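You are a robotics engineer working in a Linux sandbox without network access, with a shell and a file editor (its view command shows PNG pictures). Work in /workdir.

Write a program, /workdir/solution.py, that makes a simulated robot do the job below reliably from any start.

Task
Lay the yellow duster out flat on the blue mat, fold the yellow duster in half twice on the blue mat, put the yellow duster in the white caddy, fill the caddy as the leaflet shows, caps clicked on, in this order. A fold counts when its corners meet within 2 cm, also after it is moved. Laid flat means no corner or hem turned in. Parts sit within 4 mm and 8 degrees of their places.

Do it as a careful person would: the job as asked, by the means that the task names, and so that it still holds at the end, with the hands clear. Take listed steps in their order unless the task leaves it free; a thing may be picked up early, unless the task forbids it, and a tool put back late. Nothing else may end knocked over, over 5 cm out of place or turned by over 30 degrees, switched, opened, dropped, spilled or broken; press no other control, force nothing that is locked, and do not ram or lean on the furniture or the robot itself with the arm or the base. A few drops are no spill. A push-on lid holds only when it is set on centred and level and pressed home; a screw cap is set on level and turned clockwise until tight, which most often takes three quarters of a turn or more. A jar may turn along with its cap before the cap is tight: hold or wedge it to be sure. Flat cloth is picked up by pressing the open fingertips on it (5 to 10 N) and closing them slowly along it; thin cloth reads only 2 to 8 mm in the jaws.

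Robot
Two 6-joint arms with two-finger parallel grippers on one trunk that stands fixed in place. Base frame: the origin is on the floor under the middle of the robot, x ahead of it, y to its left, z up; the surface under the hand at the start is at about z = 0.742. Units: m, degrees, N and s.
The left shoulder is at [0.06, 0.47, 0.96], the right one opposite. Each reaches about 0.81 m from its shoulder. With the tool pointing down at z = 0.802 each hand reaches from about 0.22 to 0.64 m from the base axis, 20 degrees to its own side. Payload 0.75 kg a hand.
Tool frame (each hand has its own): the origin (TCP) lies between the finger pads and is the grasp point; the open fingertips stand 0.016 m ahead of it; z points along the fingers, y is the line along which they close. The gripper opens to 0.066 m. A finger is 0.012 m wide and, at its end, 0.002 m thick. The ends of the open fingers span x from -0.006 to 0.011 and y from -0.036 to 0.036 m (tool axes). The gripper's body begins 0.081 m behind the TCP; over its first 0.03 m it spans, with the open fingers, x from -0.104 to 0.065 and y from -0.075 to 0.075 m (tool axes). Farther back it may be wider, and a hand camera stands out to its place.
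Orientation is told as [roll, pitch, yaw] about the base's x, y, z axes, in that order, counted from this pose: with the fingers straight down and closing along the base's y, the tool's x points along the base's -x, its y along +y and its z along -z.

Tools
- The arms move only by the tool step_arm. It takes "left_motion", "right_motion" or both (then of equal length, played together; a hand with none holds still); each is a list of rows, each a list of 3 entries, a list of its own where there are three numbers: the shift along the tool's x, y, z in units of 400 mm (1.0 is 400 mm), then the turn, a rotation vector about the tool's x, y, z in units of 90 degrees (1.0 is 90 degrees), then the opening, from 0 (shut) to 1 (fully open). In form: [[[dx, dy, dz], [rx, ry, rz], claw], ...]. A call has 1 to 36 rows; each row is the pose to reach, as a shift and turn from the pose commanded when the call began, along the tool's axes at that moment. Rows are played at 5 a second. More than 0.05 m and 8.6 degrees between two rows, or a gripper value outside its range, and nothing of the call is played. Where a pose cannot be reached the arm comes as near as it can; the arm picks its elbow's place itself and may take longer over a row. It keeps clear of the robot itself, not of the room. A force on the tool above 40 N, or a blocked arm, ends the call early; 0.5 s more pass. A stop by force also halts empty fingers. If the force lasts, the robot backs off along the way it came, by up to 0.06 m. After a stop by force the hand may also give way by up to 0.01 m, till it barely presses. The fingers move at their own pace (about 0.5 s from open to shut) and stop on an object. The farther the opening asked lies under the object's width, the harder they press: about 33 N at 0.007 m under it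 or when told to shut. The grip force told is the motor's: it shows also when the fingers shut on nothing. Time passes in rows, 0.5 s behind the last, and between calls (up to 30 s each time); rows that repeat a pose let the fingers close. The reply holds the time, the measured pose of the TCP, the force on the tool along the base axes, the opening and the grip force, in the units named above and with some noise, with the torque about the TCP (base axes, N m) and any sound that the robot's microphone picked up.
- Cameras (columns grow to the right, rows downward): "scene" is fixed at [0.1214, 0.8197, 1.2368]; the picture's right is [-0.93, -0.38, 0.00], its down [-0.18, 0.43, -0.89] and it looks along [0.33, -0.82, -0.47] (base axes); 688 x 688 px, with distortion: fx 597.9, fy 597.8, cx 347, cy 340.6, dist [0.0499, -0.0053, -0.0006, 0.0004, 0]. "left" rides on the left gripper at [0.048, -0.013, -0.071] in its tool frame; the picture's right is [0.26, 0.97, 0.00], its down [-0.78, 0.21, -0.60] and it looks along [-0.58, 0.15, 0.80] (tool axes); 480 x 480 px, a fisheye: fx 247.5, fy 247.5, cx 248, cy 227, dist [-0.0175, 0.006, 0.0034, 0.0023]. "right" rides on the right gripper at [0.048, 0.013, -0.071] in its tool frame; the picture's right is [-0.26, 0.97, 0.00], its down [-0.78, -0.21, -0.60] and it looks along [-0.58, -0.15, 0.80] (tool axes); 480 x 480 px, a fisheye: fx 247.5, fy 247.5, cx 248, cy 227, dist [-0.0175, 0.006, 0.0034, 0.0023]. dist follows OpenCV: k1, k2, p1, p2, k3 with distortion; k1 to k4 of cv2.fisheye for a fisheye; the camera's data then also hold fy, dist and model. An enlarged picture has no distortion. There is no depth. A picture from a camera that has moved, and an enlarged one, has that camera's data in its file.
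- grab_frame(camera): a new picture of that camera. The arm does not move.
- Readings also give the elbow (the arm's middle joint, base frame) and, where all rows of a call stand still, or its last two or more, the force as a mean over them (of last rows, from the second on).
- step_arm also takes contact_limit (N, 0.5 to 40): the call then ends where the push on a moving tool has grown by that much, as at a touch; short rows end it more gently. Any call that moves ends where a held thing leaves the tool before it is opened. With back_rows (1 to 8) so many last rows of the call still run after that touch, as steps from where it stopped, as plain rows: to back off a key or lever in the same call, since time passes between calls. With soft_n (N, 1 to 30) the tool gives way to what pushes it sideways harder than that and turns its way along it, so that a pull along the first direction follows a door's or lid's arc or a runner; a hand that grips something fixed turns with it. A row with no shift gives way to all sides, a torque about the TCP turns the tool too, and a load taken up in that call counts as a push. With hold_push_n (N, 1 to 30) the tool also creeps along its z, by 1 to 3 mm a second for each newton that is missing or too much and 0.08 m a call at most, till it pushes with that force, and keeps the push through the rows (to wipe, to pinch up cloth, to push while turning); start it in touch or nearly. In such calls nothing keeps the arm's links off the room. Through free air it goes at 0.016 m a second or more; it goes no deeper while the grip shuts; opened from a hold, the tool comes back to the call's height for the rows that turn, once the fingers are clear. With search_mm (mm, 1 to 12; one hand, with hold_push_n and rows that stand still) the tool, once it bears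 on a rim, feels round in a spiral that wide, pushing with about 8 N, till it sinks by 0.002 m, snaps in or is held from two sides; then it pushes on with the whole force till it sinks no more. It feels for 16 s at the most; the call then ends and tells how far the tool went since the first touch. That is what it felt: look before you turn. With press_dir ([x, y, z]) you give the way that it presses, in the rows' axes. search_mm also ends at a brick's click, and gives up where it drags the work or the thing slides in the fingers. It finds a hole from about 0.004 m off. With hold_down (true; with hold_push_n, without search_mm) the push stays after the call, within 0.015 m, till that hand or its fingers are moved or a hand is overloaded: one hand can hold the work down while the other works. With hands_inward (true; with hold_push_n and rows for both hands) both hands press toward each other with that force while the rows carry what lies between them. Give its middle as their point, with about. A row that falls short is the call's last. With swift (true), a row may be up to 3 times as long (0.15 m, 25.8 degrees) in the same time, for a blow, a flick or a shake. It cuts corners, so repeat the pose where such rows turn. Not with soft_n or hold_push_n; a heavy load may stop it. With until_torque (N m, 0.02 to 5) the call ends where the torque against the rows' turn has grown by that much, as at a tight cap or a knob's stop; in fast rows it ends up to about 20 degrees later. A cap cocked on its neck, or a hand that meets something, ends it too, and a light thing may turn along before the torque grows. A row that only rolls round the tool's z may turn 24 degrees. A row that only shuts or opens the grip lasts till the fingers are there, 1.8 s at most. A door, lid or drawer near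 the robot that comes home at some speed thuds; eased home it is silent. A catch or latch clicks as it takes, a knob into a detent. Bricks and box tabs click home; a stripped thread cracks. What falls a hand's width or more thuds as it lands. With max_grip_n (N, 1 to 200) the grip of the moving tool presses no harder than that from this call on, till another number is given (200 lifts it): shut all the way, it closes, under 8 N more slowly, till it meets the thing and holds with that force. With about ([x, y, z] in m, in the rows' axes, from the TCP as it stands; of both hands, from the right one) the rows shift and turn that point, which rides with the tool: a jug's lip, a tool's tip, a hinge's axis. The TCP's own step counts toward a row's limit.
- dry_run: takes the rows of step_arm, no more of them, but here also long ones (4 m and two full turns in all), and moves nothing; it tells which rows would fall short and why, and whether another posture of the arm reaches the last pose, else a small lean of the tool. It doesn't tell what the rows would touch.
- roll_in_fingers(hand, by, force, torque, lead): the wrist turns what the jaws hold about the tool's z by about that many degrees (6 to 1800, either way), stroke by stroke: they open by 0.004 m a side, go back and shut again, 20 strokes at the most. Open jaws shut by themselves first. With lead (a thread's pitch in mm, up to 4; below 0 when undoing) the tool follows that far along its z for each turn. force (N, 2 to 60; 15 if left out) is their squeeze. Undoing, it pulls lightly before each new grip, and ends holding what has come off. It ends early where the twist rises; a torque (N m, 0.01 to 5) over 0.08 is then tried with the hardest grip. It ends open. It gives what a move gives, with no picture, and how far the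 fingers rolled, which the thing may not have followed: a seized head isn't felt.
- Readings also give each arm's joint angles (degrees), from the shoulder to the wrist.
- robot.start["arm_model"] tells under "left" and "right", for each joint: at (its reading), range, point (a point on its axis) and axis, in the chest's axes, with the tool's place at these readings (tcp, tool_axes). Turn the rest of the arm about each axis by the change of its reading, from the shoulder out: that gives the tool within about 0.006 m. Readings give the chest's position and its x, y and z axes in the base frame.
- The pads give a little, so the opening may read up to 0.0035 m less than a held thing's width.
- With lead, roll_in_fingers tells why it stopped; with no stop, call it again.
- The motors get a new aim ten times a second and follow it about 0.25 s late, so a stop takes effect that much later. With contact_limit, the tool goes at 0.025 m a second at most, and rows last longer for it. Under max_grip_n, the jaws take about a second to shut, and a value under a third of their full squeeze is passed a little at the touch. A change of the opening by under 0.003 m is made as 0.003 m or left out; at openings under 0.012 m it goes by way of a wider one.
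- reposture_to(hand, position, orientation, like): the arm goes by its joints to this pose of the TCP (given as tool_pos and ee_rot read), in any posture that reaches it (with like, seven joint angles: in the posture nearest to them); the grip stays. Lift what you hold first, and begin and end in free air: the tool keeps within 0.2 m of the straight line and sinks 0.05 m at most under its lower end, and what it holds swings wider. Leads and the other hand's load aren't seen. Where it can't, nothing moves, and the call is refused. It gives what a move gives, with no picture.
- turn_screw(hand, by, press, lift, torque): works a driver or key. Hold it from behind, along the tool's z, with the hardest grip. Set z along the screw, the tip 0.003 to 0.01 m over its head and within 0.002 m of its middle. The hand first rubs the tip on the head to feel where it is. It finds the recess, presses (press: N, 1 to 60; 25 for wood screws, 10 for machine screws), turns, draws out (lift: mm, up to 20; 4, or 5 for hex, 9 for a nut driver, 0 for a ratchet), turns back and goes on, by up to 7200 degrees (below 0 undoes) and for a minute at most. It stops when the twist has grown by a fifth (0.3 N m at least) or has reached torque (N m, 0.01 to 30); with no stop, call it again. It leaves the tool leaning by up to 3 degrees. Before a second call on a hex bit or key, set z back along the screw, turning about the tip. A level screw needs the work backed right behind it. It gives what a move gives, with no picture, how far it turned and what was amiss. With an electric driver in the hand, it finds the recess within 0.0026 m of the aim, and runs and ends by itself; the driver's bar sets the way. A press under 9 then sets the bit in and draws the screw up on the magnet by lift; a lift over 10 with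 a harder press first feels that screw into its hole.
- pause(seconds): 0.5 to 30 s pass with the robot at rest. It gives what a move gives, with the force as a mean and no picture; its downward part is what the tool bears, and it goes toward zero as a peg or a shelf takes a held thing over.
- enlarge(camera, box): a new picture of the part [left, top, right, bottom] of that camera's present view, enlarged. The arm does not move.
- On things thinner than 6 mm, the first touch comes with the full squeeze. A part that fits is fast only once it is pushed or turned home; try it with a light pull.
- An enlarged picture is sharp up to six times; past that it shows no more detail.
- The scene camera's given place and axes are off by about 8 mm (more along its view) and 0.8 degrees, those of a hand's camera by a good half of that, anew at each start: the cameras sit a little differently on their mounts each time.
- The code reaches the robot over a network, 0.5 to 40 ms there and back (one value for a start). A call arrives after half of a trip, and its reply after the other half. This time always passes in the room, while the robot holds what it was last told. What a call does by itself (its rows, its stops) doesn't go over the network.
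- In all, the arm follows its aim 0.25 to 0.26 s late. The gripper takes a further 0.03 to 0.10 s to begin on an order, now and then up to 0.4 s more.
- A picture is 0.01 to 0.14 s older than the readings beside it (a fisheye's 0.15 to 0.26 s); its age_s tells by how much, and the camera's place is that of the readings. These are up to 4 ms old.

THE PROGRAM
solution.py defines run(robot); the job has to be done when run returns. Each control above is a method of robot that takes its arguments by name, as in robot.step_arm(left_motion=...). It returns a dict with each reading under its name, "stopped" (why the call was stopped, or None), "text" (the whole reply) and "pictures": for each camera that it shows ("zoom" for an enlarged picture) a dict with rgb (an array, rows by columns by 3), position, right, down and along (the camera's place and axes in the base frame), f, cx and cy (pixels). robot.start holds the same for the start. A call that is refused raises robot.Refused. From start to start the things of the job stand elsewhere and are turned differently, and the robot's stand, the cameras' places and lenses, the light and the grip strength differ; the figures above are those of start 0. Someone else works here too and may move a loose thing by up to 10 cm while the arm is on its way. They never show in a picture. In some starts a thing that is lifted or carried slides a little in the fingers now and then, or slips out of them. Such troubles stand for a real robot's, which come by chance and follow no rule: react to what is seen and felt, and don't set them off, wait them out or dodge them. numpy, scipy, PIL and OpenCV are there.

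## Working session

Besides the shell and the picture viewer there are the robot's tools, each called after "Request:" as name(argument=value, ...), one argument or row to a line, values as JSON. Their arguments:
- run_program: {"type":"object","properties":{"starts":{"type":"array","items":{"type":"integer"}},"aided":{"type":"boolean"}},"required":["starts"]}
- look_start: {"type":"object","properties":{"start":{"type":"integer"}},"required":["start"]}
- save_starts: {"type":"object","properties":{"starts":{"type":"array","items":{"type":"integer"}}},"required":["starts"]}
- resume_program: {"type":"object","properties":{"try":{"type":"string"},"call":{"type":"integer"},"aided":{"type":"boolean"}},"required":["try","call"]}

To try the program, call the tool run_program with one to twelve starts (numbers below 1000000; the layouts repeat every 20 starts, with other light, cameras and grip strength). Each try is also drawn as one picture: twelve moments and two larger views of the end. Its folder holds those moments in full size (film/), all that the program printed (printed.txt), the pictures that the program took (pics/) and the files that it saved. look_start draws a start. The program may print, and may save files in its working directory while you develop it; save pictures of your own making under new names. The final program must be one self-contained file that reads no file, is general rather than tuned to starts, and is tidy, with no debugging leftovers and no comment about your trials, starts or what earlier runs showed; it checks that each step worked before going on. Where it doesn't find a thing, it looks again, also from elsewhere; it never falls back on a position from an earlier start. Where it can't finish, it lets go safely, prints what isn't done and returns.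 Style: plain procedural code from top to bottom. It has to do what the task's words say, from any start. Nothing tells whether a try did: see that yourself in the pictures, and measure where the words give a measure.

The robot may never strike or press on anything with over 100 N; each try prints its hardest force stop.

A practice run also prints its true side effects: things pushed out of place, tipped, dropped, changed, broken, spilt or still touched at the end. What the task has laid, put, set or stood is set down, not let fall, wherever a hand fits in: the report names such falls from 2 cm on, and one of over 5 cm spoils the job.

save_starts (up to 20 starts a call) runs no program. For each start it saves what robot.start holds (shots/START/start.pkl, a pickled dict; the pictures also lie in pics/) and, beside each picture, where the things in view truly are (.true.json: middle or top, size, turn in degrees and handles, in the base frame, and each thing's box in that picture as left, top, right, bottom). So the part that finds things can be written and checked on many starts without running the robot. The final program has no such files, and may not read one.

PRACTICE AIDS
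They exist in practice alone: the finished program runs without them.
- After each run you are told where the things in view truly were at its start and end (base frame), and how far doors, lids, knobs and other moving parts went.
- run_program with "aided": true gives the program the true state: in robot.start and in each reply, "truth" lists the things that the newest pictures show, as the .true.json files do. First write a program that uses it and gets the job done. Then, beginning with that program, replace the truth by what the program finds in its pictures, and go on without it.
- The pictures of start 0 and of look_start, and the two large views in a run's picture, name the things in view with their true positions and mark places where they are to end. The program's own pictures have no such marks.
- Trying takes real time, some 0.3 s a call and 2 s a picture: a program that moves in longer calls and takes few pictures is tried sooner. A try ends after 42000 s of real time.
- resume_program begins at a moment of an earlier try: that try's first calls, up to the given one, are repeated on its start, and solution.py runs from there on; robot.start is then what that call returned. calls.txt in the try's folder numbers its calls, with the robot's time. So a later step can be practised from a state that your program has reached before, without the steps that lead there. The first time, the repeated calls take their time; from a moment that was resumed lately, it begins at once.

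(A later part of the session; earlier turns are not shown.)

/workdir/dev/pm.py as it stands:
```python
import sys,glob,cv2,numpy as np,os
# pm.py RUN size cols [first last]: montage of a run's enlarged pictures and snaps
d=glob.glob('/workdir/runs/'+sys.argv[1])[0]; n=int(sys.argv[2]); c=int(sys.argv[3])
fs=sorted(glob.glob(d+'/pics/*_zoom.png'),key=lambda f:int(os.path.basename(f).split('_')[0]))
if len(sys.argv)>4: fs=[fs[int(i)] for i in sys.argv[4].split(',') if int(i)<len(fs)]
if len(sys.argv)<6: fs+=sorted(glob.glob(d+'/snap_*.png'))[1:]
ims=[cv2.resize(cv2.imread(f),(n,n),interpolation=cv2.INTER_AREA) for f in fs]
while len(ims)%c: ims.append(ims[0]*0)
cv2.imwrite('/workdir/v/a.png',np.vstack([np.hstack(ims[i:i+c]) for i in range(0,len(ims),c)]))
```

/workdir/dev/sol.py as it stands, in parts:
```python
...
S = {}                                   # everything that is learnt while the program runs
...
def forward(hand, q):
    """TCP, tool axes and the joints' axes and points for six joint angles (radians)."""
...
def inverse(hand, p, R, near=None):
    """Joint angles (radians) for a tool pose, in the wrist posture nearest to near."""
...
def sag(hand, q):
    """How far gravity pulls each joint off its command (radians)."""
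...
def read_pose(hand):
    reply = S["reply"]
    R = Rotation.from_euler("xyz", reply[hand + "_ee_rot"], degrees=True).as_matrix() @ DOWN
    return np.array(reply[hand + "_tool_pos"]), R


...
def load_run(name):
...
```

```bash
cd /workdir; head -n 32 runs/028_start1301/dbg.txt | cut -c1-170; grep -h -A14 'plan left' runs/028_start1200/dbg.txt | head -16 | cut -c1-170; tail -qn1 runs/028*/dbg.txt; python3 dev/pm.py '028_start1301' 300 5 0,1,2,3,4,5,6,7,8,9 x
```

```text
[24 19s] caddy [-0.0004  0.0022 -0.4459  0.    ] 3.6
[26 25s] caddy [ 0.0026  0.0029 -0.1959  0.    ] 3.1
[31 32s] located blower 0.99 1.0 err [2.5, 0.3, 0.5] tilt 0.0/0
[31 32s] located bottle 0.67 0.98 err [0.9, -0.2, 0.5] tilt 0.0/0
[31 32s] located tube 0.79 0.99 err [2.6, -2.5, 0.0] tilt 0.0/0
[31 32s] located brush 0.55 0.96 err [2.0, 0.0, 0.0] tilt 0.0/0
[31 32s] located bottle cap 0.94 0.98 err [2.8, -2.7, 0.0] tilt 0.0/0
[31 32s] located tube cap 0.98 0.99 err [3.6, -0.1, 0.6] tilt 0.0/0
[31 32s] CHECKPOINT found 31
[31 32s] plan right bottle None
[31 32s] plan left bottle (np.float64(0.0), array([-7.887, 25.   ,  0.002]), array([0.397, 0.152, 0.742]))
[33 36s] checked bottle 0.99 [-1.2, -0.2, -0.0] err [-0.2, -0.4, 0.5] tilt 0.0/0
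[35 40s] gripped bottle [-7.887 25.     0.002] 0.0304 16.2 [-2.9 -0.4 -1.7]
[35 40s] carry 0.02
[37 43s] held bottle 0.97 [-1.6, 0.0, 2.8] [0.3, -0.2, -0.1] err [0.5, -0.2, -2.1] tilt 0.5/1 0.0304
[40 46s] stood [-1.6  1.  -1.2]
[43 49s] checked bottle 0.99 [0.9, -0.1, 0.1] err [0.0, 0.5, 0.6] tilt 0.0/0
[43 49s] plan right bottle (np.float64(0.44), array([61.5  , 45.   ,  0.002]), array([28.281, 45.   ,  0.002]))
[45 53s] checked bottle 0.97 [-0.8, -2.4, 0.1] err [-0.8, -1.8, 0.8] tilt 0.0/0
[48 58s] gripped bottle [61.5   45.     0.002] 0.0301 15.4 [ 0.1 -0.1  0.1]
[48 58s] carry 0.06
[50 61s] held bottle 0.96 [0.4, -0.3, 2.2] [0.2, 0.8, -0.2] err [-0.3, 0.6, 0.8] tilt 0.6/1 0.0301
[50 61s] well bottle 14.1 12.4 [-4.5, -2.3, 0.6]
[54 66s] entered [-1.2 -1.3 -8.8]
[56 67s] held bottle 0.96 [0.1, -0.0, 0.2] [-0.1, 0.0, 0.1] err [0.1, 0.9, 1.1] tilt 0.2/0 0.0301
[56 67s] well bottle 13.4 9.9 [-4.8, -2.3, 0.6]
[60 71s] entered [-2.  -1.1 -4.1]
[62 73s] held bottle 0.99 [-0.5, -0.0, 0.5] [-0.1, -0.1, 0.1] err [0.8, 1.1, 0.6] tilt 0.4/1 0.0301
[62 73s] well bottle 11.6 7.3 [-5.0, -2.4, 0.2]
[64 76s] entered [ 0.5 -1.2  0.1]
[65 77s] bottomed [ 1.  -1.6 -1.5]
[68 81s] checked bottle 0.52 [-2.2, 0.7, 0.1] err [-2.4, 0.9, 0.8] tilt 0.0/0
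[31 31s] plan left bottle (np.float64(0.29), array([-10.857,  20.   ,   0.002]), array([0.366, 0.048, 0.742]))
[33 35s] checked bottle 0.99 [4.3, -1.0, -0.1] err [1.6, -1.8, 0.4] tilt 0.0/0
[37 40s] gripped bottle [-10.857  20.      0.002] 0.0306 12.5 [2.7 0.4 2.4]
[37 40s] carry 0.08
[39 44s] held bottle 0.98 [0.7, -0.5, 1.5] [0.3, -0.1, -0.1] err [0.2, -0.6, -0.3] tilt 0.4/0 0.0306
[42 47s] stood [-0.5  1.1 -1.9]
[45 50s] checked bottle 0.99 [0.1, -0.3, 0.2] err [0.8, -0.1, 0.7] tilt 0.0/0
[45 50s] plan right bottle (np.float64(0.0), array([59.381, 25.   ,  0.002]), array([23.543, 25.   ,  0.002]))
[47 54s] checked bottle 0.99 [-0.6, 1.8, 0.1] err [0.2, 1.7, 0.9] tilt 0.0/0
[49 57s] gripped bottle [59.381 25.     0.002] 0.0306 15.3 [-1.1 -2.6 -1.5]
[49 57s] carry 0.06
[51 61s] held bottle 0.99 [-1.0, -0.0, 8.3] [-3.2, 0.7, 1.7] err [7.9, 5.1, -6.3] tilt 3.7/1 0.0304
[51 61s] well bottle 17.8 9.9 [-3.5, 0.8, 0.2]
[54 64s] entered [-1.  -0.9 -2.3]
[55 66s] bottomed [-1.2 -1.5 -3.7]
[123 171s] wall 353
[133 177s] wall 367
[131 181s] wall 376
[126 170s] wall 350
```

View /workdir/v/a.png

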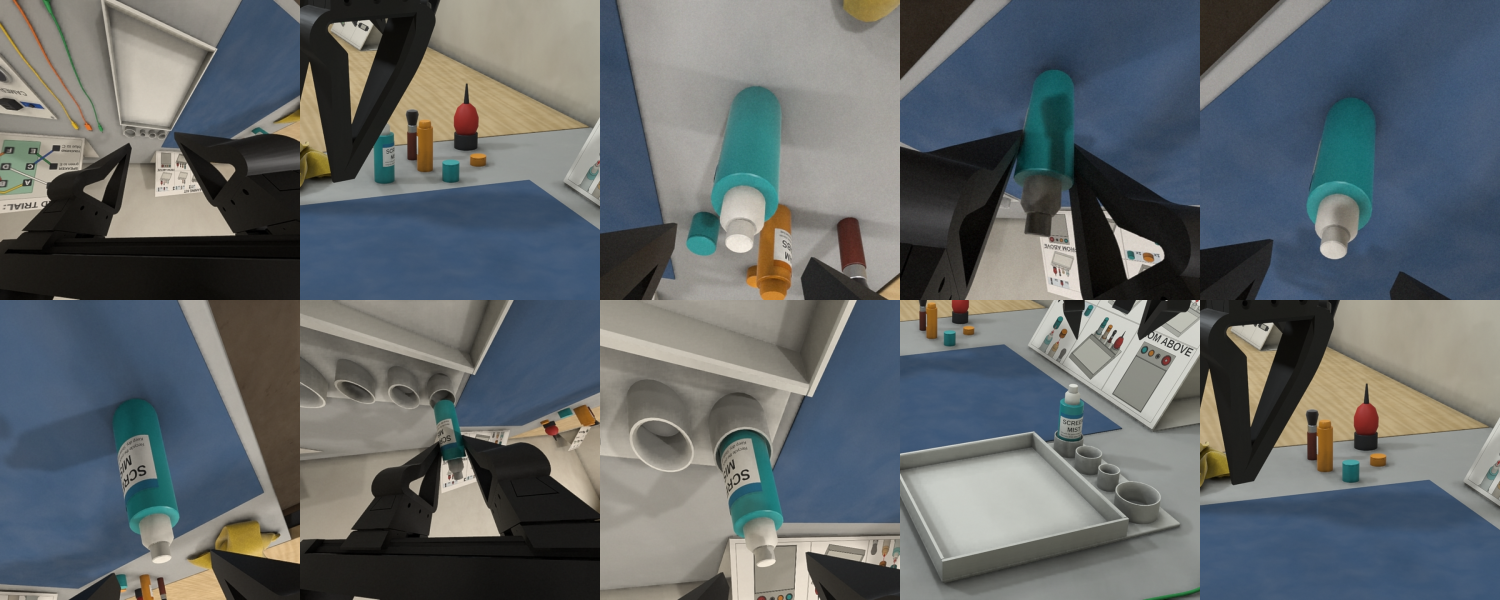

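```bash
cd /workdir; cat > dev/an12.py <<'E'
import sys; sys.path.insert(0,'/workdir/dev')
from sol import *
log,vs=load_run(sys.argv[1]); h=sys.argv[2]; a,b=int(sys.argv[3]),int(sys.argv[4])
for e in log:
    if a<=e['n']<=b and h+'_joint angles' in e:
        S['reply']=e; q=inverse(h,*read_pose(h),np.radians(np.delete(e[h+'_joint angles'],2))); p,R=forward(h,q+S['offset'][h])[:2]; A=e['aim'][h]
        qa=inverse(h,*A[:2],q)-S['offset'][h]
        print(e['n'],'%.1f'%e['t'],len(e['kw'].get(h+'_motion',[])),'aim',(A[0]*1000).round(1),'miss',((A[0]-p)*1000).round(1),'dq',np.degrees(qa-q).round(2),'F',e[h+'_force'],e[h+'_grip_width'],e['stopped'] or '')
E
python3 dev/an12.py 028_start1301 right 45 67;python3 dev/an12.py 028_start1200 right 45 57; grep -h -E 'entered|gripped|stood' runs/028*/dbg.txt | cut -c1-90 | head -40
```

```text
46 54.8 5 aim [397.  149.7 801.1] miss [-0.1 -0.7 -2. ] dq [-0.03  0.1   0.17  0.13 -0.16  0.23] F [-4.7, -7.6, 1.4] 0.0499 
47 55.5 1 aim [397.  149.7 801.1] miss [ 0.1 -0.2 -0.3] dq [-0.    0.11 -0.34 -0.16  0.56  0.03] F [1.0, 0.9, 2.7] 0.0499 
48 57.6 2 aim [397.  149.7 801.1] miss [ 0.1 -0.1  0.1] dq [ 0.06  0.06 -0.29 -0.69  0.48  0.2 ] F [-1.3, -3.4, 3.9] 0.0301 
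49 61.4 16 aim [ 671.5 -141.   843.7] miss [-0.5  5.5  4. ] dq [ 0.42 -0.09 -0.33  0.01 -0.22 -0.19] F [-5.5, -2.7, 1.7] 0.0301 
51 62.8 3 aim [ 666.4 -144.1  836.1] miss [-0.5  2.9  5.7] dq [ 0.22 -0.53  0.16  0.16 -0.19  0.09] F [9.9, 5.7, -3.4] 0.0301 
52 63.5 1 aim [ 666.4 -144.1  836.1] miss [0.4 1.  2.1] dq [ 0.09 -0.11 -0.13 -0.32  0.01  0.02] F [9.3, 4.3, -4.6] 0.0301 
53 64.3 1 aim [ 666.4 -144.1  836.1] miss [ 0.5 -0.  -0.4] dq [ 0.03  0.15 -0.28 -0.52  0.22  0.11] F [1.1, -0.1, -5.6] 0.0301 
54 65.6 4 aim [ 666.4 -144.1  825.1] miss [-1.2 -1.3 -8.8] dq [ 0.01  0.76 -0.15 -0.61  0.26  0.44] F [-2.2, -1.6, 2.0] 0.0301 
55 67.2 5 aim [ 666.4 -144.1  846.1] miss [-0.3 -0.8 -0.2] dq [-0.01 -0.13  0.32 -0.34 -0.22  0.27] F [1.8, -0.2, -4.8] 0.0301 
57 68.5 3 aim [ 665.9 -144.3  836.3] miss [ 0.7 -0.9 -5.4] dq [-0.02  0.65 -0.33 -0.7  -0.03  0.36] F [0.1, 0.4, 1.6] 0.0301 
58 69.2 1 aim [ 665.9 -144.3  836.3] miss [ 0.5 -0.9  0. ] dq [-0.03  0.03 -0.1  -0.57  0.16  0.36] F [-8.7, -4.3, 1.1] 0.0301 
59 70.0 1 aim [ 665.9 -144.3  836.3] miss [-0.4  0.2  0.6] dq [-0.02 -0.14  0.2   0.52 -0.13 -0.14] F [-8.3, -4.3, -0.6] 0.0301 
60 71.3 4 aim [ 665.9 -144.3  825.3] miss [-2.  -1.1 -4.1] dq [-0.09  0.04  0.57  0.95 -0.17 -0.73] F [-1.4, -1.1, 3.2] 0.0301 
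61 72.9 5 aim [ 665.9 -144.3  846.3] miss [-0.5 -0.8  4.3] dq [-0.11 -0.66  0.57  0.66 -0.17 -0.48] F [2.9, 2.1, -4.1] 0.0301 
63 74.2 3 aim [ 664.9 -144.7  835.9] miss [-0.  -0.5  0.1] dq [-0.19 -0.18  0.55  1.48 -0.75 -1.45] F [1.4, 1.1, 1.8] 0.0301 
64 75.6 4 aim [ 664.9 -144.7  824.9] miss [ 0.5 -1.2  0.1] dq [-0.17 -0.06  0.14  0.69 -0.15 -0.57] F [-0.1, 1.0, 2.0] 0.0301 
65 76.9 4 aim [ 664.9 -144.7  804.9] miss [ 1.  -1.6 -1.5] dq [-0.15  0.16  0.09 -0.02 -0.4   0.17] F [-7.0, -2.7, 4.1] 0.0301 
66 79.1 2 aim [ 664.9 -144.7  804.9] miss [ 0.2 -1.9 -1.7] dq [-0.16  0.16 -0.26  0.07  0.64  0.12] F [4.2, 2.4, -0.8] 0.0431 
67 80.8 6 aim [ 646.2 -155.   873.9] miss [ 1.5 -1.4  5.6] dq [-0.22 -0.49 -0.    0.51  0.03 -0.51] F [6.6, 4.8, -3.0] 0.0431 
46 53.9 15 aim [360.3  37.4 869.9] miss [1.4 0.2 1.9] dq [-0.09 -0.06 -0.25 -0.1   0.15  0.3 ] F [-1.1, -1.1, 1.8] 0.049 
48 55.5 5 aim [366.2  50.2 801. ] miss [ 0.3 -0.4 -0.5] dq [-0.02 -0.02  0.16 -0.11 -0.2   0.21] F [-3.3, -7.2, 2.0] 0.049 
49 57.4 2 aim [366.2  50.2 801. ] miss [-1.1 -2.6 -1.5] dq [-0.05 -0.09  0.29  0.1   0.44  0.01] F [0.0, -1.2, 0.5] 0.0306 
50 61.0 15 aim [ 572.3 -246.8  845.1] miss [-0.1  1.9  0.7] dq [ 0.18  0.01 -0.15  0.02  0.04  0.2 ] F [1.0, 0.8, 2.2] 0.0304 
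52 62.2 3 aim [ 561.  -250.2  842.2] miss [0.8 1.4 4. ] dq [ 0.11 -0.41  0.05 -0.06 -0.24  0.08] F [7.1, 4.0, -3.4] 0.0304 
53 62.9 1 aim [ 561.  -250.2  842.2] miss [ 0.1 -0.1  0.1] dq [-0.07  0.   -0.02  0.35  0.02 -0.79] F [7.5, 3.3, -3.6] 0.0304 
54 64.3 4 aim [ 561.  -250.2  831.2] miss [-1.  -0.9 -2.3] dq [-0.08  0.25 -0.2   0.2   0.65 -0.5 ] F [1.4, 1.1, 1.2] 0.0304 
55 65.6 4 aim [ 561.  -250.2  811.2] miss [-1.2 -1.5 -3.7] dq [-0.1   0.38 -0.15 -0.02  0.57  0.1 ] F [2.3, 0.3, 2.4] 0.0304 
56 66.7 2 aim [ 561.  -250.2  811.2] miss [ 0.2 -0.8 -2. ] dq [-0.1   0.3  -0.19  0.15  0.2   0.2 ] F [-1.5, -0.6, 1.3] 0.0434 
57 68.4 6 aim [ 547.7 -256.4  880.2] miss [ 0.4 -1.8 -0.3] dq [-0.16  0.06 -0.15 -0.23  0.39  0.12] F [6.2, 2.3, -2.3] 0.0434 
[37 40s] gripped bottle [-10.857  20.      0.002] 0.0306 12.5 [2.7 0.4 2.4]
[42 47s] stood [-0.5  1.1 -1.9]
[49 57s] gripped bottle [59.381 25.     0.002] 0.0306 15.3 [-1.1 -2.6 -1.5]
[54 64s] entered [-1.  -0.9 -2.3]
[35 40s] gripped bottle [-7.887 25.     0.002] 0.0304 16.2 [-2.9 -0.4 -1.7]
[40 46s] stood [-1.6  1.  -1.2]
[48 58s] gripped bottle [61.5   45.     0.002] 0.0301 15.4 [ 0.1 -0.1  0.1]
[54 66s] entered [-1.2 -1.3 -8.8]
[60 71s] entered [-2.  -1.1 -4.1]
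[64 76s] entered [ 0.5 -1.2  0.1]
[42 51s] gripped bottle [-15.498  25.      0.002] 0.0301 15.4 [0.4 2.6 0.4]
[47 58s] stood [-0.8  1.9 -1.6]
[56 71s] gripped bottle [59.563 25.     0.002] 0.0304 15.7 [1.5 1.7 4.1]
[62 79s] entered [-0.2  0.3 -0.5]
[41 50s] gripped bottle [-47.877  35.      0.002] 0.0301 15.8 [-2.5  1.6  0.3]
[52 65s] gripped bottle [47.858 25.     0.002] 0.0302 15.0 [0.2 0.7 1.5]
[57 71s] entered [ 0.4 -1.  -0.5]
```

```bash
cd /workdir; cat > dev/an13.py <<'E'
import sys,glob; sys.path.insert(0,'/workdir/dev')
from sol import *
def series(run,h):
    log,vs=load_run(run); out=[]
    L=[e for e in log if h+'_joint angles' in e]
    for e,nx in zip(L,L[1:]):
        S['reply']=e; q=inverse(h,*read_pose(h),np.radians(np.delete(e[h+'_joint angles'],2)))
        c=nx['command'][h]; qc=inverse(h,*c,q); ok=not e['stopped'] and 'out of reach' not in e['text'] and 'hold_push_n' not in e['kw']
        out.append((e['n'],e['t'],np.degrees(q),np.degrees(qc+sag(h,q)),len(e['kw'].get(h+'_motion',[])),ok,'max_grip_n' in e['kw']))
    return out
if __name__=='__main__':
  s=series(sys.argv[1],sys.argv[2])
  for a,b in zip(s,s[1:]):
    if int(sys.argv[3])<=b[0]<=int(sys.argv[4]): print(b[0],'%.1f'%(b[1]-a[1]),b[4],'dcmd',(b[3]-a[3]).round(2),'dq',(b[2]-a[2]).round(2),'u',(b[3]-b[2]).round(2))
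E
python3 dev/an13.py 028_start1301 right 44 76
```

```text
44 4.2 17 dcmd [ 47.51  64.68 -46.1    0.3  -62.59   0.  ] dq [ 47.02  63.76 -45.39   0.51 -62.89  -0.4 ] u [ 0.28  0.68 -0.41 -0.29  0.14  0.12]
46 1.7 5 dcmd [-0.14 11.08 -8.92  0.08 -3.15 -0.11] dq [ 0.   11.03 -8.99 -0.48 -2.71  0.14] u [ 0.14  0.73 -0.33  0.28 -0.3  -0.12]
47 0.7 1 dcmd [ 0.    0.1   0.93  0.13 -0.16  0.73] dq [-0.03 -0.01  0.51  0.29 -0.72  0.21] u [0.17 0.84 0.09 0.11 0.26 0.39]
48 2.1 2 dcmd [ 0.  0. -0.  0. -0.  0.] dq [-0.06  0.05 -0.05  0.53  0.08 -0.17] u [ 0.23  0.79  0.14 -0.42  0.18  0.57]
49 3.8 16 dcmd [-33.62  -7.13   5.6   -0.48   1.39   0.12] dq [-33.54  -6.89   5.57  -0.78   1.96   0.5 ] u [ 0.15  0.56  0.18 -0.12 -0.39  0.18]
51 1.4 3 dcmd [-0.23 -1.78  2.45  2.22 -1.59 -2.15] dq [-0.03 -0.08  1.97  1.77 -1.62 -1.71] u [-0.05 -1.14  0.67  0.33 -0.35 -0.26]
52 0.7 1 dcmd [ 0.57 -0.53  0.16  0.16 -0.19  0.65] dq [ 0.13 -0.42  0.28  0.48 -0.2   0.07] u [ 0.39 -1.25  0.54  0.02 -0.34  0.33]
53 0.8 1 dcmd [ 0.09 -0.11 -0.91 -0.41  0.   -0.  ] dq [ 0.06 -0.26  0.15  0.2  -0.2  -0.1 ] u [ 0.42 -1.1  -0.53 -0.6  -0.14  0.42]
54 1.3 4 dcmd [-0.01  2.39  0.56  0.25 -1.19 -0.48] dq [ 0.02  0.49 -0.03  0.2  -1.25 -0.45] u [ 0.39  0.8   0.06 -0.56 -0.08  0.39]
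55 1.6 5 dcmd [-0.02 -3.26 -0.9  -0.39  2.64  0.68] dq [ 0.02 -1.15 -0.75 -0.48  2.82  0.38] u [ 0.35 -1.3  -0.09 -0.47 -0.26  0.69]
57 1.3 3 dcmd [ 0.    2.04  1.64  0.45 -1.87 -0.7 ] dq [ 0.02 -0.04  1.29  0.56 -1.78 -0.26] u [ 0.34  0.78  0.25 -0.59 -0.34  0.25]
58 0.7 1 dcmd [-0.    0.66 -1.02 -0.56 -0.    0.59] dq [ 0.01  0.63 -0.23 -0.13 -0.19 -0.  ] u [ 0.33  0.81 -0.54 -1.01 -0.16  0.85]
59 0.8 1 dcmd [ 0.    0.   -0.1  -0.57  0.32  0.36] dq [-0.01  0.16 -0.3  -1.09  0.28  0.5 ] u [ 0.34  0.64 -0.34 -0.49 -0.12  0.71]
60 1.3 4 dcmd [-0.01  1.1   0.55  0.31 -1.44 -0.54] dq [ 0.07  0.93 -0.27 -0.31 -1.16  0.46] u [ 0.26  0.81  0.49  0.13 -0.4  -0.29]
61 1.6 5 dcmd [-0.01 -3.33 -0.86 -0.34  2.63  0.68] dq [ 0.01 -1.36 -0.28  0.07  2.33 -0.01] u [ 0.23 -1.16 -0.09 -0.27 -0.11  0.39]
63 1.3 3 dcmd [ 0.1   1.95  1.91 -0.08 -2.07  0.03] dq [ 0.12  0.22  0.9  -0.95 -1.21  1.04] u [ 0.22  0.57  0.91  0.6  -0.97 -0.61]
64 1.4 4 dcmd [-0.01  1.1   0.1   0.28 -1.2  -0.49] dq [-0.01  0.98  0.51  0.9  -1.8  -1.  ] u [ 0.22  0.69  0.5  -0.02 -0.36 -0.1 ]
65 1.3 4 dcmd [-0.01  2.13 -0.41  0.45 -2.06 -0.65] dq [-0.02  1.92 -0.02  0.94 -1.81 -0.98] u [ 0.24  0.89  0.11 -0.51 -0.61  0.23]
66 2.2 2 dcmd [ 0. -0. -0.  0.  0.  0.] dq [ 0.01  0.    0.35 -0.09 -1.04  0.05] u [ 0.23  0.89 -0.24 -0.42  0.44  0.18]
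67 1.7 6 dcmd [ -0.16 -12.5    7.96  -0.36   3.94   0.86] dq [  0.03 -10.57   7.31  -0.74   4.25   0.92] u [ 0.04 -1.05  0.41 -0.05  0.13  0.12]
69 2.5 9 dcmd [ 17.09  -3.18 -19.03 -27.66  52.69  63.55] dq [ 16.92  -4.84 -18.17 -27.42  52.75  63.44] u [ 0.21  0.61 -0.45 -0.29  0.07  0.22]
71 3.5 14 dcmd [ -34.21   -0.      0.     52.85    0.   -125.56] dq [ -33.8     0.17   -0.55   52.13    0.37 -124.75] u [-0.2   0.44  0.11  0.43 -0.3  -0.59]
74 3.1 11 dcmd [  3.58 -55.39  56.39 -26.62  13.89  63.13] dq [  3.19 -54.52  56.22 -26.12  13.25  62.23] u [ 0.2  -0.43  0.28 -0.07  0.34  0.31]
76 3.9 16 dcmd [ 0. -0. -0.  0. -0.  0.] dq [ 0.07 -0.02  0.06 -0.09  0.07  0.08] u [ 0.12 -0.4   0.22  0.02  0.27  0.24]
```

```bash
cd /workdir && ls && wc -l src/*.py && ls runs | tail -20 && cat build.py
```

```text
build.py
dev
mont.py
pics
runs
shots
snaps.py
solution.py
src
start0
v
   30 src/a_head.py
  146 src/b_kin.py
  200 src/c_motion.py
  133 src/d_camera.py
  149 src/e_calib.py
  101 src/f_clear.py
  126 src/g_clothsee.py
  231 src/h_clothdo.py
   41 src/i_unfold.py
  103 src/j_fold.py
  237 src/k_partsee.py
  319 src/l_partdo.py
 1816 total
017_start403
018_start403
019_start403
020_start403
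021_start403
022_start403
023_start403
024_start403
025_start403
026_start403
027_start1200
027_start1301
027_start1414
027_start1518
027_start1613
027_start1719
028_start1200
028_start1301
028_start1414
028_start1606
import sys, glob
# build.py [experiment.py]: concatenates src/*.py (+ devtools + experiment) into solution.py
code=''.join(open(f).read() for f in sorted(glob.glob('/workdir/src/*.py')))
lib=code+open('/workdir/dev/devtools.py').read()
open('/workdir/dev/sol.py','w').write(lib)
if len(sys.argv)>1: code=lib+'\n'+open(sys.argv[1]).read()+'\ndef run(robot):\n    dev_run(robot, body)\n'
else:
    import re
    code=re.sub(r'(?m)^.*#DBG\n','',code).rstrip()+'\n'
compile(code,'solution.py','exec')
open('/workdir/solution.py','w').write(code)
```

```bash
cd /workdir && cat src/a_head.py src/b_kin.py src/c_motion.py
```

```text
"""Lay out and fold the duster, put it in the caddy, then stand the cleaning kit in the caddy's wells.

Lengths are in metres and angles in degrees unless a name says otherwise. All poses are true poses in
the base frame: the motion layer makes up for joint offsets, sag and friction.
"""
import cv2
import numpy as np
from scipy import ndimage
from scipy.optimize import least_squares
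from scipy.spatial.transform import Rotation

HANDS = ("left", "right")
SIDE = {"left": 1, "right": -1}
OTHER = {"left": "right", "right": "left"}
UP = np.array([0.0, 0.0, 1.0])

MAT_Z = 0.742
TABLE_Z = 0.740
MAT_HALF = np.array([0.2193, 0.2143])

JAW = 0.066
TIP = np.array([0.0025, 0.0, 0.016])     # middle of the fingertips, tool frame

S = {}                                   # everything that is learnt while the program runs


class GiveUp(Exception):
    """A step cannot be finished."""


# ---------------------------------------------------------------- geometry and kinematics

DOWN = np.diag([-1.0, 1.0, -1.0])
FLANGE = np.array([[0.0, 0.0, 1.0], [0.0, 1.0, 0.0], [-1.0, 0.0, 0.0]])
ARM_SPAN = 0.592                         # farthest shoulder-to-wrist distance that is used


def rotvec(v):
    return cv2.Rodrigues(np.asarray(v, float))[0]


def rotlog(R):
    return Rotation.from_matrix(R).as_rotvec()


def turn_z(deg):
    return rotvec([0, 0, np.radians(deg)])


def unit(v):
    v = np.asarray(v, float)
    return v / (np.linalg.norm(v, axis=-1, keepdims=True) + 1e-12)


def norm(v):
    return np.linalg.norm(v, axis=-1)


def wrap(deg, period=360):
    return (deg + period / 2) % period - period / 2


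def angle_of(v):
    return np.degrees(np.arctan2(v[1], v[0]))


def direction(deg):
    return np.array([np.cos(np.radians(deg)), np.sin(np.radians(deg))])


def at_height(xy, z):
    return np.array([xy[0], xy[1], z])


def facing(heading, tilt=0.0, twist=0.0):
    """Tool axes with the fingers leaning by tilt toward heading; without twist they close level, across it."""
    return turn_z(heading) @ rotvec([0, -np.radians(tilt), 0]) @ turn_z(twist) @ DOWN


def bearing(hand, p):
    return angle_of(np.asarray(p)[:2] - S["shoulder"][hand][:2])


def forward(hand, q):
    """TCP, tool axes and the joints' axes and points for six joint angles (radians)."""
    s = -SIDE[hand]
    shoulder = S["shoulder"][hand]
    R1 = rotvec([0, 0, s * q[0]])
    R2 = R1 @ rotvec([0, q[1], 0])
    R3 = R2 @ rotvec([0, q[2] - np.pi / 2, 0])
    R5 = R3 @ rotvec([s * q[3], 0, 0]) @ rotvec([0, q[4], 0])
    elbow = shoulder + R2 @ [0.06, 0, 0.3]
    wrist = elbow + 0.3 * R3[:, 0]
    R = R5 @ rotvec([s * q[5], 0, 0]) @ FLANGE
    return wrist + 0.2 * R[:, 2], R, (R1[:, 1], R5[:, 1], elbow, wrist)


def inverse(hand, p, R, near=None):
    """Joint angles (radians) for a tool pose, in the wrist posture nearest to near."""
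    s = -SIDE[hand]
    w = p - 0.2 * R[:, 2] - S["shoulder"][hand]
    yaw, out, d = np.arctan2(w[1], w[0]), np.hypot(w[0], w[1]), norm(w)
    upper, lower, crank = np.hypot(0.06, 0.3), 0.3, np.arctan2(0.06, 0.3)
    at_shoulder = np.arccos(np.clip((upper ** 2 + d ** 2 - lower ** 2) / (2 * upper * d), -1, 1))
    at_elbow = np.arccos(np.clip((upper ** 2 + lower ** 2 - d ** 2) / (2 * upper * lower), -1, 1))
    q2, q3 = np.arctan2(out, w[2]) - at_shoulder - crank, np.pi - at_elbow + crank
    M = (rotvec([0, 0, yaw]) @ rotvec([0, q2 + q3 - np.pi / 2, 0])).T @ R @ FLANGE.T
    roll, pitch = np.arctan2(M[1, 0], -M[2, 0]), np.arccos(np.clip(M[0, 0], -1, 1))
    twist = np.arctan2(M[0, 1], M[0, 2])
    both = wrap(np.array([[s * yaw, q2, q3, s * roll, pitch, s * twist],
                          [s * yaw, q2, q3, s * roll + np.pi, -pitch, s * twist + np.pi]]), 2 * np.pi)
    return both[np.argmin(np.abs(both[:, 3] - (0 if near is None else near[3])))]


def reachable(hand, p, R, margin=0.0):
    d = norm(p - 0.2 * R[:, 2] - S["shoulder"][hand])
    q = np.degrees(inverse(hand, p, R))
    return (0.16 < d < ARM_SPAN - margin and q[1] - np.degrees(S["offset"][hand][1]) < 69 - 200 * margin
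            and 8 < q[4] < 120 and abs(q[5]) < 165 and abs(q[3]) < 80)


def least_tilt(hand, points, heading, most=45, margin=0.012, least=0):
    """The smallest lean toward heading with which the hand reaches all the points, or None."""
    for tilt in np.arange(least, most + 0.1, 2.5):
        if all(reachable(hand, p, facing(heading, tilt), margin) for p in points):
            return tilt
    return None


def give(hand, p, R):
    """How far the tool gives to a push from below (metres a newton)."""
    hinge, wrist_hinge, elbow, wrist = forward(hand, inverse(hand, p, R))[2]
    levers = [np.cross(axis, p - point)[2] for axis, point in ((hinge, S["shoulder"][hand]), (hinge, elbow), (wrist_hinge, wrist))]
    return np.radians([0.14, 0.165, 0.5]) @ np.square(levers) + 0.0001


def sag(hand, q):
    """How far gravity pulls each joint off its command (radians)."""
    p, R, (hinge, wrist_hinge, elbow, wrist) = forward(hand, q)
    shoulder = S["shoulder"][hand]
    loads = [(7.8, (shoulder + elbow) / 2), (6.9, (elbow + wrist) / 2), (8.8, wrist + 0.07 * R[:, 2] - 0.01 * R[:, 0])]

    def torque(axis, point, first):
        return sum(w * (axis[1] * (c - point)[0] - axis[0] * (c - point)[1]) for w, c in loads[first:])

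    return np.radians([0, 0.14 * torque(hinge, shoulder, 0), 0.165 * torque(hinge, elbow, 1), 0,
                       0.5 * torque(wrist_hinge, wrist, 2), 0])


def hand_balls(p, R, opening):
    """Balls (x, y, z, radius) that fill out a hand."""
    half = opening / 2
    local = np.array([[0.002, half + 0.003, 0.008, 0.009], [0.002, half + 0.009, -0.012, 0.014], [0.0, half + 0.016, -0.036, 0.021],
                      [0.0, half + 0.018, -0.064, 0.024], [0.0, 0.05, -0.10, 0.032]])
    local = np.vstack([local, local * [1, -1, 1, 1],
                       [[0.05, 0, -0.082, 0.026], [0, 0, -0.105, 0.04], [0, 0, -0.15, 0.04], [0, 0, -0.2, 0.04],
                        [-0.05, 0, -0.135, 0.025], [-0.088, 0, -0.122, 0.036]]])
    return np.c_[p + local[:, :3] @ R.T, local[:, 3]]


def arm_balls(hand, p, R, opening):
    elbow, wrist = forward(hand, inverse(hand, p, R))[2][2:]
    return np.vstack([hand_balls(p, R, opening), np.c_[np.linspace(elbow, wrist, 7), np.full(7, 0.04)]])


def gap(balls, others):
    """The least distance between two sets of balls."""
    if not len(others):
        return 1.0
    return (norm(balls[:, None, :3] - others[None, :, :3]) - balls[:, None, 3] - others[None, :, 3]).min()


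def arms_gap(left, right):
    return gap(arm_balls("left", *left), arm_balls("right", *right))


# ---------------------------------------------------------------- motion

FRICTION = np.radians([0.27, 0.63, 0.5, 0.15, 0.14, 0.36])      # how far a moving joint trails its command


def begin(robot):
    start = robot.start
    chest = np.array(start["chest position"])
    S.clear()
    S.update(robot=robot, shoulder={}, offset={}, mount={}, mount_read={}, command={}, aim={}, lead={}, trim={},
             joints={}, lens=start["pictures"], gain={}, scene_fix=np.zeros(6), parts={}, tables={}, adrift=set())
    for hand in HANDS:
        S["shoulder"][hand] = np.round(chest, 2) + [0.06, 0.47 * SIDE[hand], 0]
        S["offset"][hand] = np.zeros(6)
        S["lead"][hand] = np.zeros(6)
        S["trim"][hand] = np.zeros(6)
    take_readings(start)
    for hand in HANDS:
        p, R = read_pose(hand)
        picture = start["pictures"][hand]
        S["mount_read"][hand] = (R.T @ (picture["position"] - p), R.T @ camera_axes(picture))
        S["mount"][hand] = np.zeros(6)
        S["aim"][hand] = (p, R, min(start[hand + "_grip_width"], JAW))
        lose_track(hand)


def read_pose(hand):
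    reply = S["reply"]
    R = Rotation.from_euler("xyz", reply[hand + "_ee_rot"], degrees=True).as_matrix() @ DOWN
    return np.array(reply[hand + "_tool_pos"]), R


def take_readings(reply):
    S["reply"] = reply
    for hand in HANDS:
        told = np.radians(np.delete(reply[hand + "_joint angles"], 2))
        S["joints"][hand] = inverse(hand, *read_pose(hand), told)


def pose(hand):
    """Where the TCP truly is, and its axes."""
    return forward(hand, S["joints"][hand] + S["offset"][hand])[:2]


def width(hand):
    return S["reply"][hand + "_grip_width"]


def tcp_for(tips, R):
    """The TCP that puts the middle of the fingertips at tips."""
    return np.asarray(tips, float) - R @ TIP


def command_for(hand, q):
    """The pose to command so that the motors come to the angles q."""
    return forward(hand, q - sag(hand, q) + FRICTION * S["lead"][hand] + S["trim"][hand])[:2]


def lose_track(hand, opening=None):
    """After a move that the robot ended or steered by itself, go on from where the hand is."""
    S["aim"][hand] = (*pose(hand), S["aim"][hand][2] if opening is None else opening)
    S["lead"][hand] = np.zeros(6)
    S["trim"][hand] = np.zeros(6)
    S["command"][hand] = command_for(hand, S["joints"][hand])
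    S["adrift"].add(hand)


def find_track(hand):
    """In free air, command a pose outright, so that the commanded pose is known again and the wrist is not flipped."""
    q = inverse(hand, *read_pose(hand))
    p, R = command_for(hand, q)
    try:
        reply = S["robot"].reposture_to(hand=hand, position=p.tolist(), like=np.insert(np.degrees(q), 2, 0).tolist(),
                                        orientation=Rotation.from_matrix(R @ DOWN).as_euler("xyz", degrees=True).tolist())
    except S["robot"].Refused:
        return
    take_readings(reply)
    S["command"][hand] = (p, R)
    S["adrift"].discard(hand)


def send(rows, **options):
    """Play commanded poses (position, axes, opening), as many for each hand. Returns why it stopped, or None."""
    count = len(next(iter(rows.values())))
    size = int(np.ceil(count / np.ceil(count / 36)))
    for first in range(0, count, size):
        motions = {}
        for hand, poses in rows.items():
            p0, R0 = S["command"][hand]
            motions[hand + "_motion"] = [
                [(R0.T @ (p - p0) / 0.4).tolist(), (rotlog(R0.T @ R) / (np.pi / 2)).tolist(),
                 float(np.clip(opening / JAW, 0, 1))] for p, R, opening in poses[first:first + size]]
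        reply = S["robot"].step_arm(**motions, **options)
        take_readings(reply)
        stopped = reply["stopped"] or ("out of reach" if "out of reach" in reply["text"] else None)
        for hand, poses in rows.items():
            S["command"][hand] = poses[first:first + size][-1][:2]
            if stopped or "hold_push_n" in options:
                lose_track(hand, poses[first:first + size][-1][2])
        if stopped:
            return stopped
    return None


def follow(paths, hold=0, **options):
    """Move through true poses, one a row, and then rest for hold rows."""
    rows = {}
    for hand, path in paths.items():
        before = inverse(hand, *S["aim"][hand][:2], S["joints"][hand])
        last = S["command"][hand]
        rows[hand] = []
        for p, R, opening in path:
            q = inverse(hand, p, R, before)
            S["lead"][hand] = np.clip(S["lead"][hand] + (q - before) / np.radians(0.12), -1, 1)
            S["trim"][hand] = S["trim"][hand] * np.exp(-np.abs(q - before).max() / np.radians(25))
            rows[hand].append((*command_for(hand, q - S["offset"][hand]), opening))
            before = q
        S["aim"][hand] = path[-1]
    rows = split_long_rows(rows, 3 if options.get("swift") else 1)
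    return send({hand: r + [r[-1]] * hold for hand, r in rows.items()}, **options)


def blend(a, b, t):
    return a[0] + (b[0] - a[0]) * t, a[1] @ rotvec(rotlog(a[1].T @ b[1]) * t), a[2] + (b[2] - a[2]) * t


def stride(a, b, step, turn):
    return max(norm(b[0] - a[0]) / step, np.degrees(norm(rotlog(a[1].T @ b[1]))) / turn)


def split_long_rows(rows, scale):
    last = {hand: (*S["command"][hand], r[0][2]) for hand, r in rows.items()}
    out = {hand: [] for hand in rows}
    for i in range(len(next(iter(rows.values())))):
        parts = int(max(stride(last[h], rows[h][i], 0.0495 * scale, 8.5 * scale) for h in rows)) + 1
        for hand in rows:
            out[hand] += [blend(last[hand], rows[hand][i], k / parts) for k in range(1, parts + 1)]
            last[hand] = rows[hand][i]
    return out


def move(goals, step=0.042, turn=7.2, hold=0, **options):
    """Move hands along straight lines through waypoints (position, axes, opening); None keeps a value."""
    ways = {}
    for hand, points in goals.items():
        ways[hand] = [S["aim"][hand]]
        for point in points if isinstance(points, list) else [points]:
            point = tuple(point) + (None,) * (3 - len(point))
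            ways[hand].append(tuple(old if new is None else new for old, new in zip(ways[hand][-1], point)))
    legs = max(len(way) for way in ways.values()) - 1
    for way in ways.values():
        way += [way[-1]] * (legs + 1 - len(way))
    lengths = [max(max(stride(w[i], w[i + 1], step, turn), abs(w[i + 1][2] - w[i][2]) / 0.03, 1e-3)
                   for w in ways.values()) for i in range(legs)]
    ends = np.cumsum([0] + lengths)
    count = int(np.ceil(ends[-1] + (1.0 if ends[-1] > 1 else 0)))
    pace = np.minimum(1, np.minimum(np.arange(count) + 0.7, (count - np.arange(count) - 0.5) / 1.3))
    marks = np.interp(np.cumsum(pace) / pace.sum() * ends[-1], ends, np.arange(legs + 1))
    paths = {hand: [blend(way[min(int(m), legs - 1)], way[min(int(m), legs - 1) + 1], m - min(int(m), legs - 1))
                    for m in marks] for hand, way in ways.items()}
    return follow(paths, hold, **options)


def set_jaws(openings, rows=1, hold=0, **options):
    """Open or shut the fingers over so many rows while the arms hold their commands."""
    poses = {}
    for hand, opening in openings.items():
        p, R, before = S["aim"][hand]
        poses[hand] = [(*S["command"][hand], o) for o in list(np.linspace(before, opening, rows + 1)[1:]) + [opening] * hold]
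        S["aim"][hand] = (p, R, opening)
    return send(poses, **options)


def miss(hand):
    """From where the TCP is to where it should be."""
    return S["aim"][hand][0] - pose(hand)[0]


def settle(hands, tolerance=0.001, tries=3):
    """Take out what sag and friction have left of the error, in free air."""
    for _ in range(tries):
        rows = {}
        for hand in hands:
            p, R, opening = S["aim"][hand]
            if norm(miss(hand)) < tolerance and norm(rotlog(R.T @ pose(hand)[1])) < np.radians(0.7):
                continue
            q = inverse(hand, p, R, S["joints"][hand]) - S["offset"][hand]
            error = np.clip(q - S["joints"][hand], -0.04, 0.04)
            for j in np.flatnonzero(np.abs(error) > np.radians(0.05)):
                if error[j] * S["lead"][hand][j] > 0:
                    S["trim"][hand][j] += error[j]
                else:
                    S["trim"][hand][j] += 0.5 * error[j]
                    S["lead"][hand][j] = 0.7 * np.sign(error[j])
            rows[hand] = [(*command_for(hand, q), opening)]
        if not rows:
            return
        send(split_long_rows(rows, 1))
```

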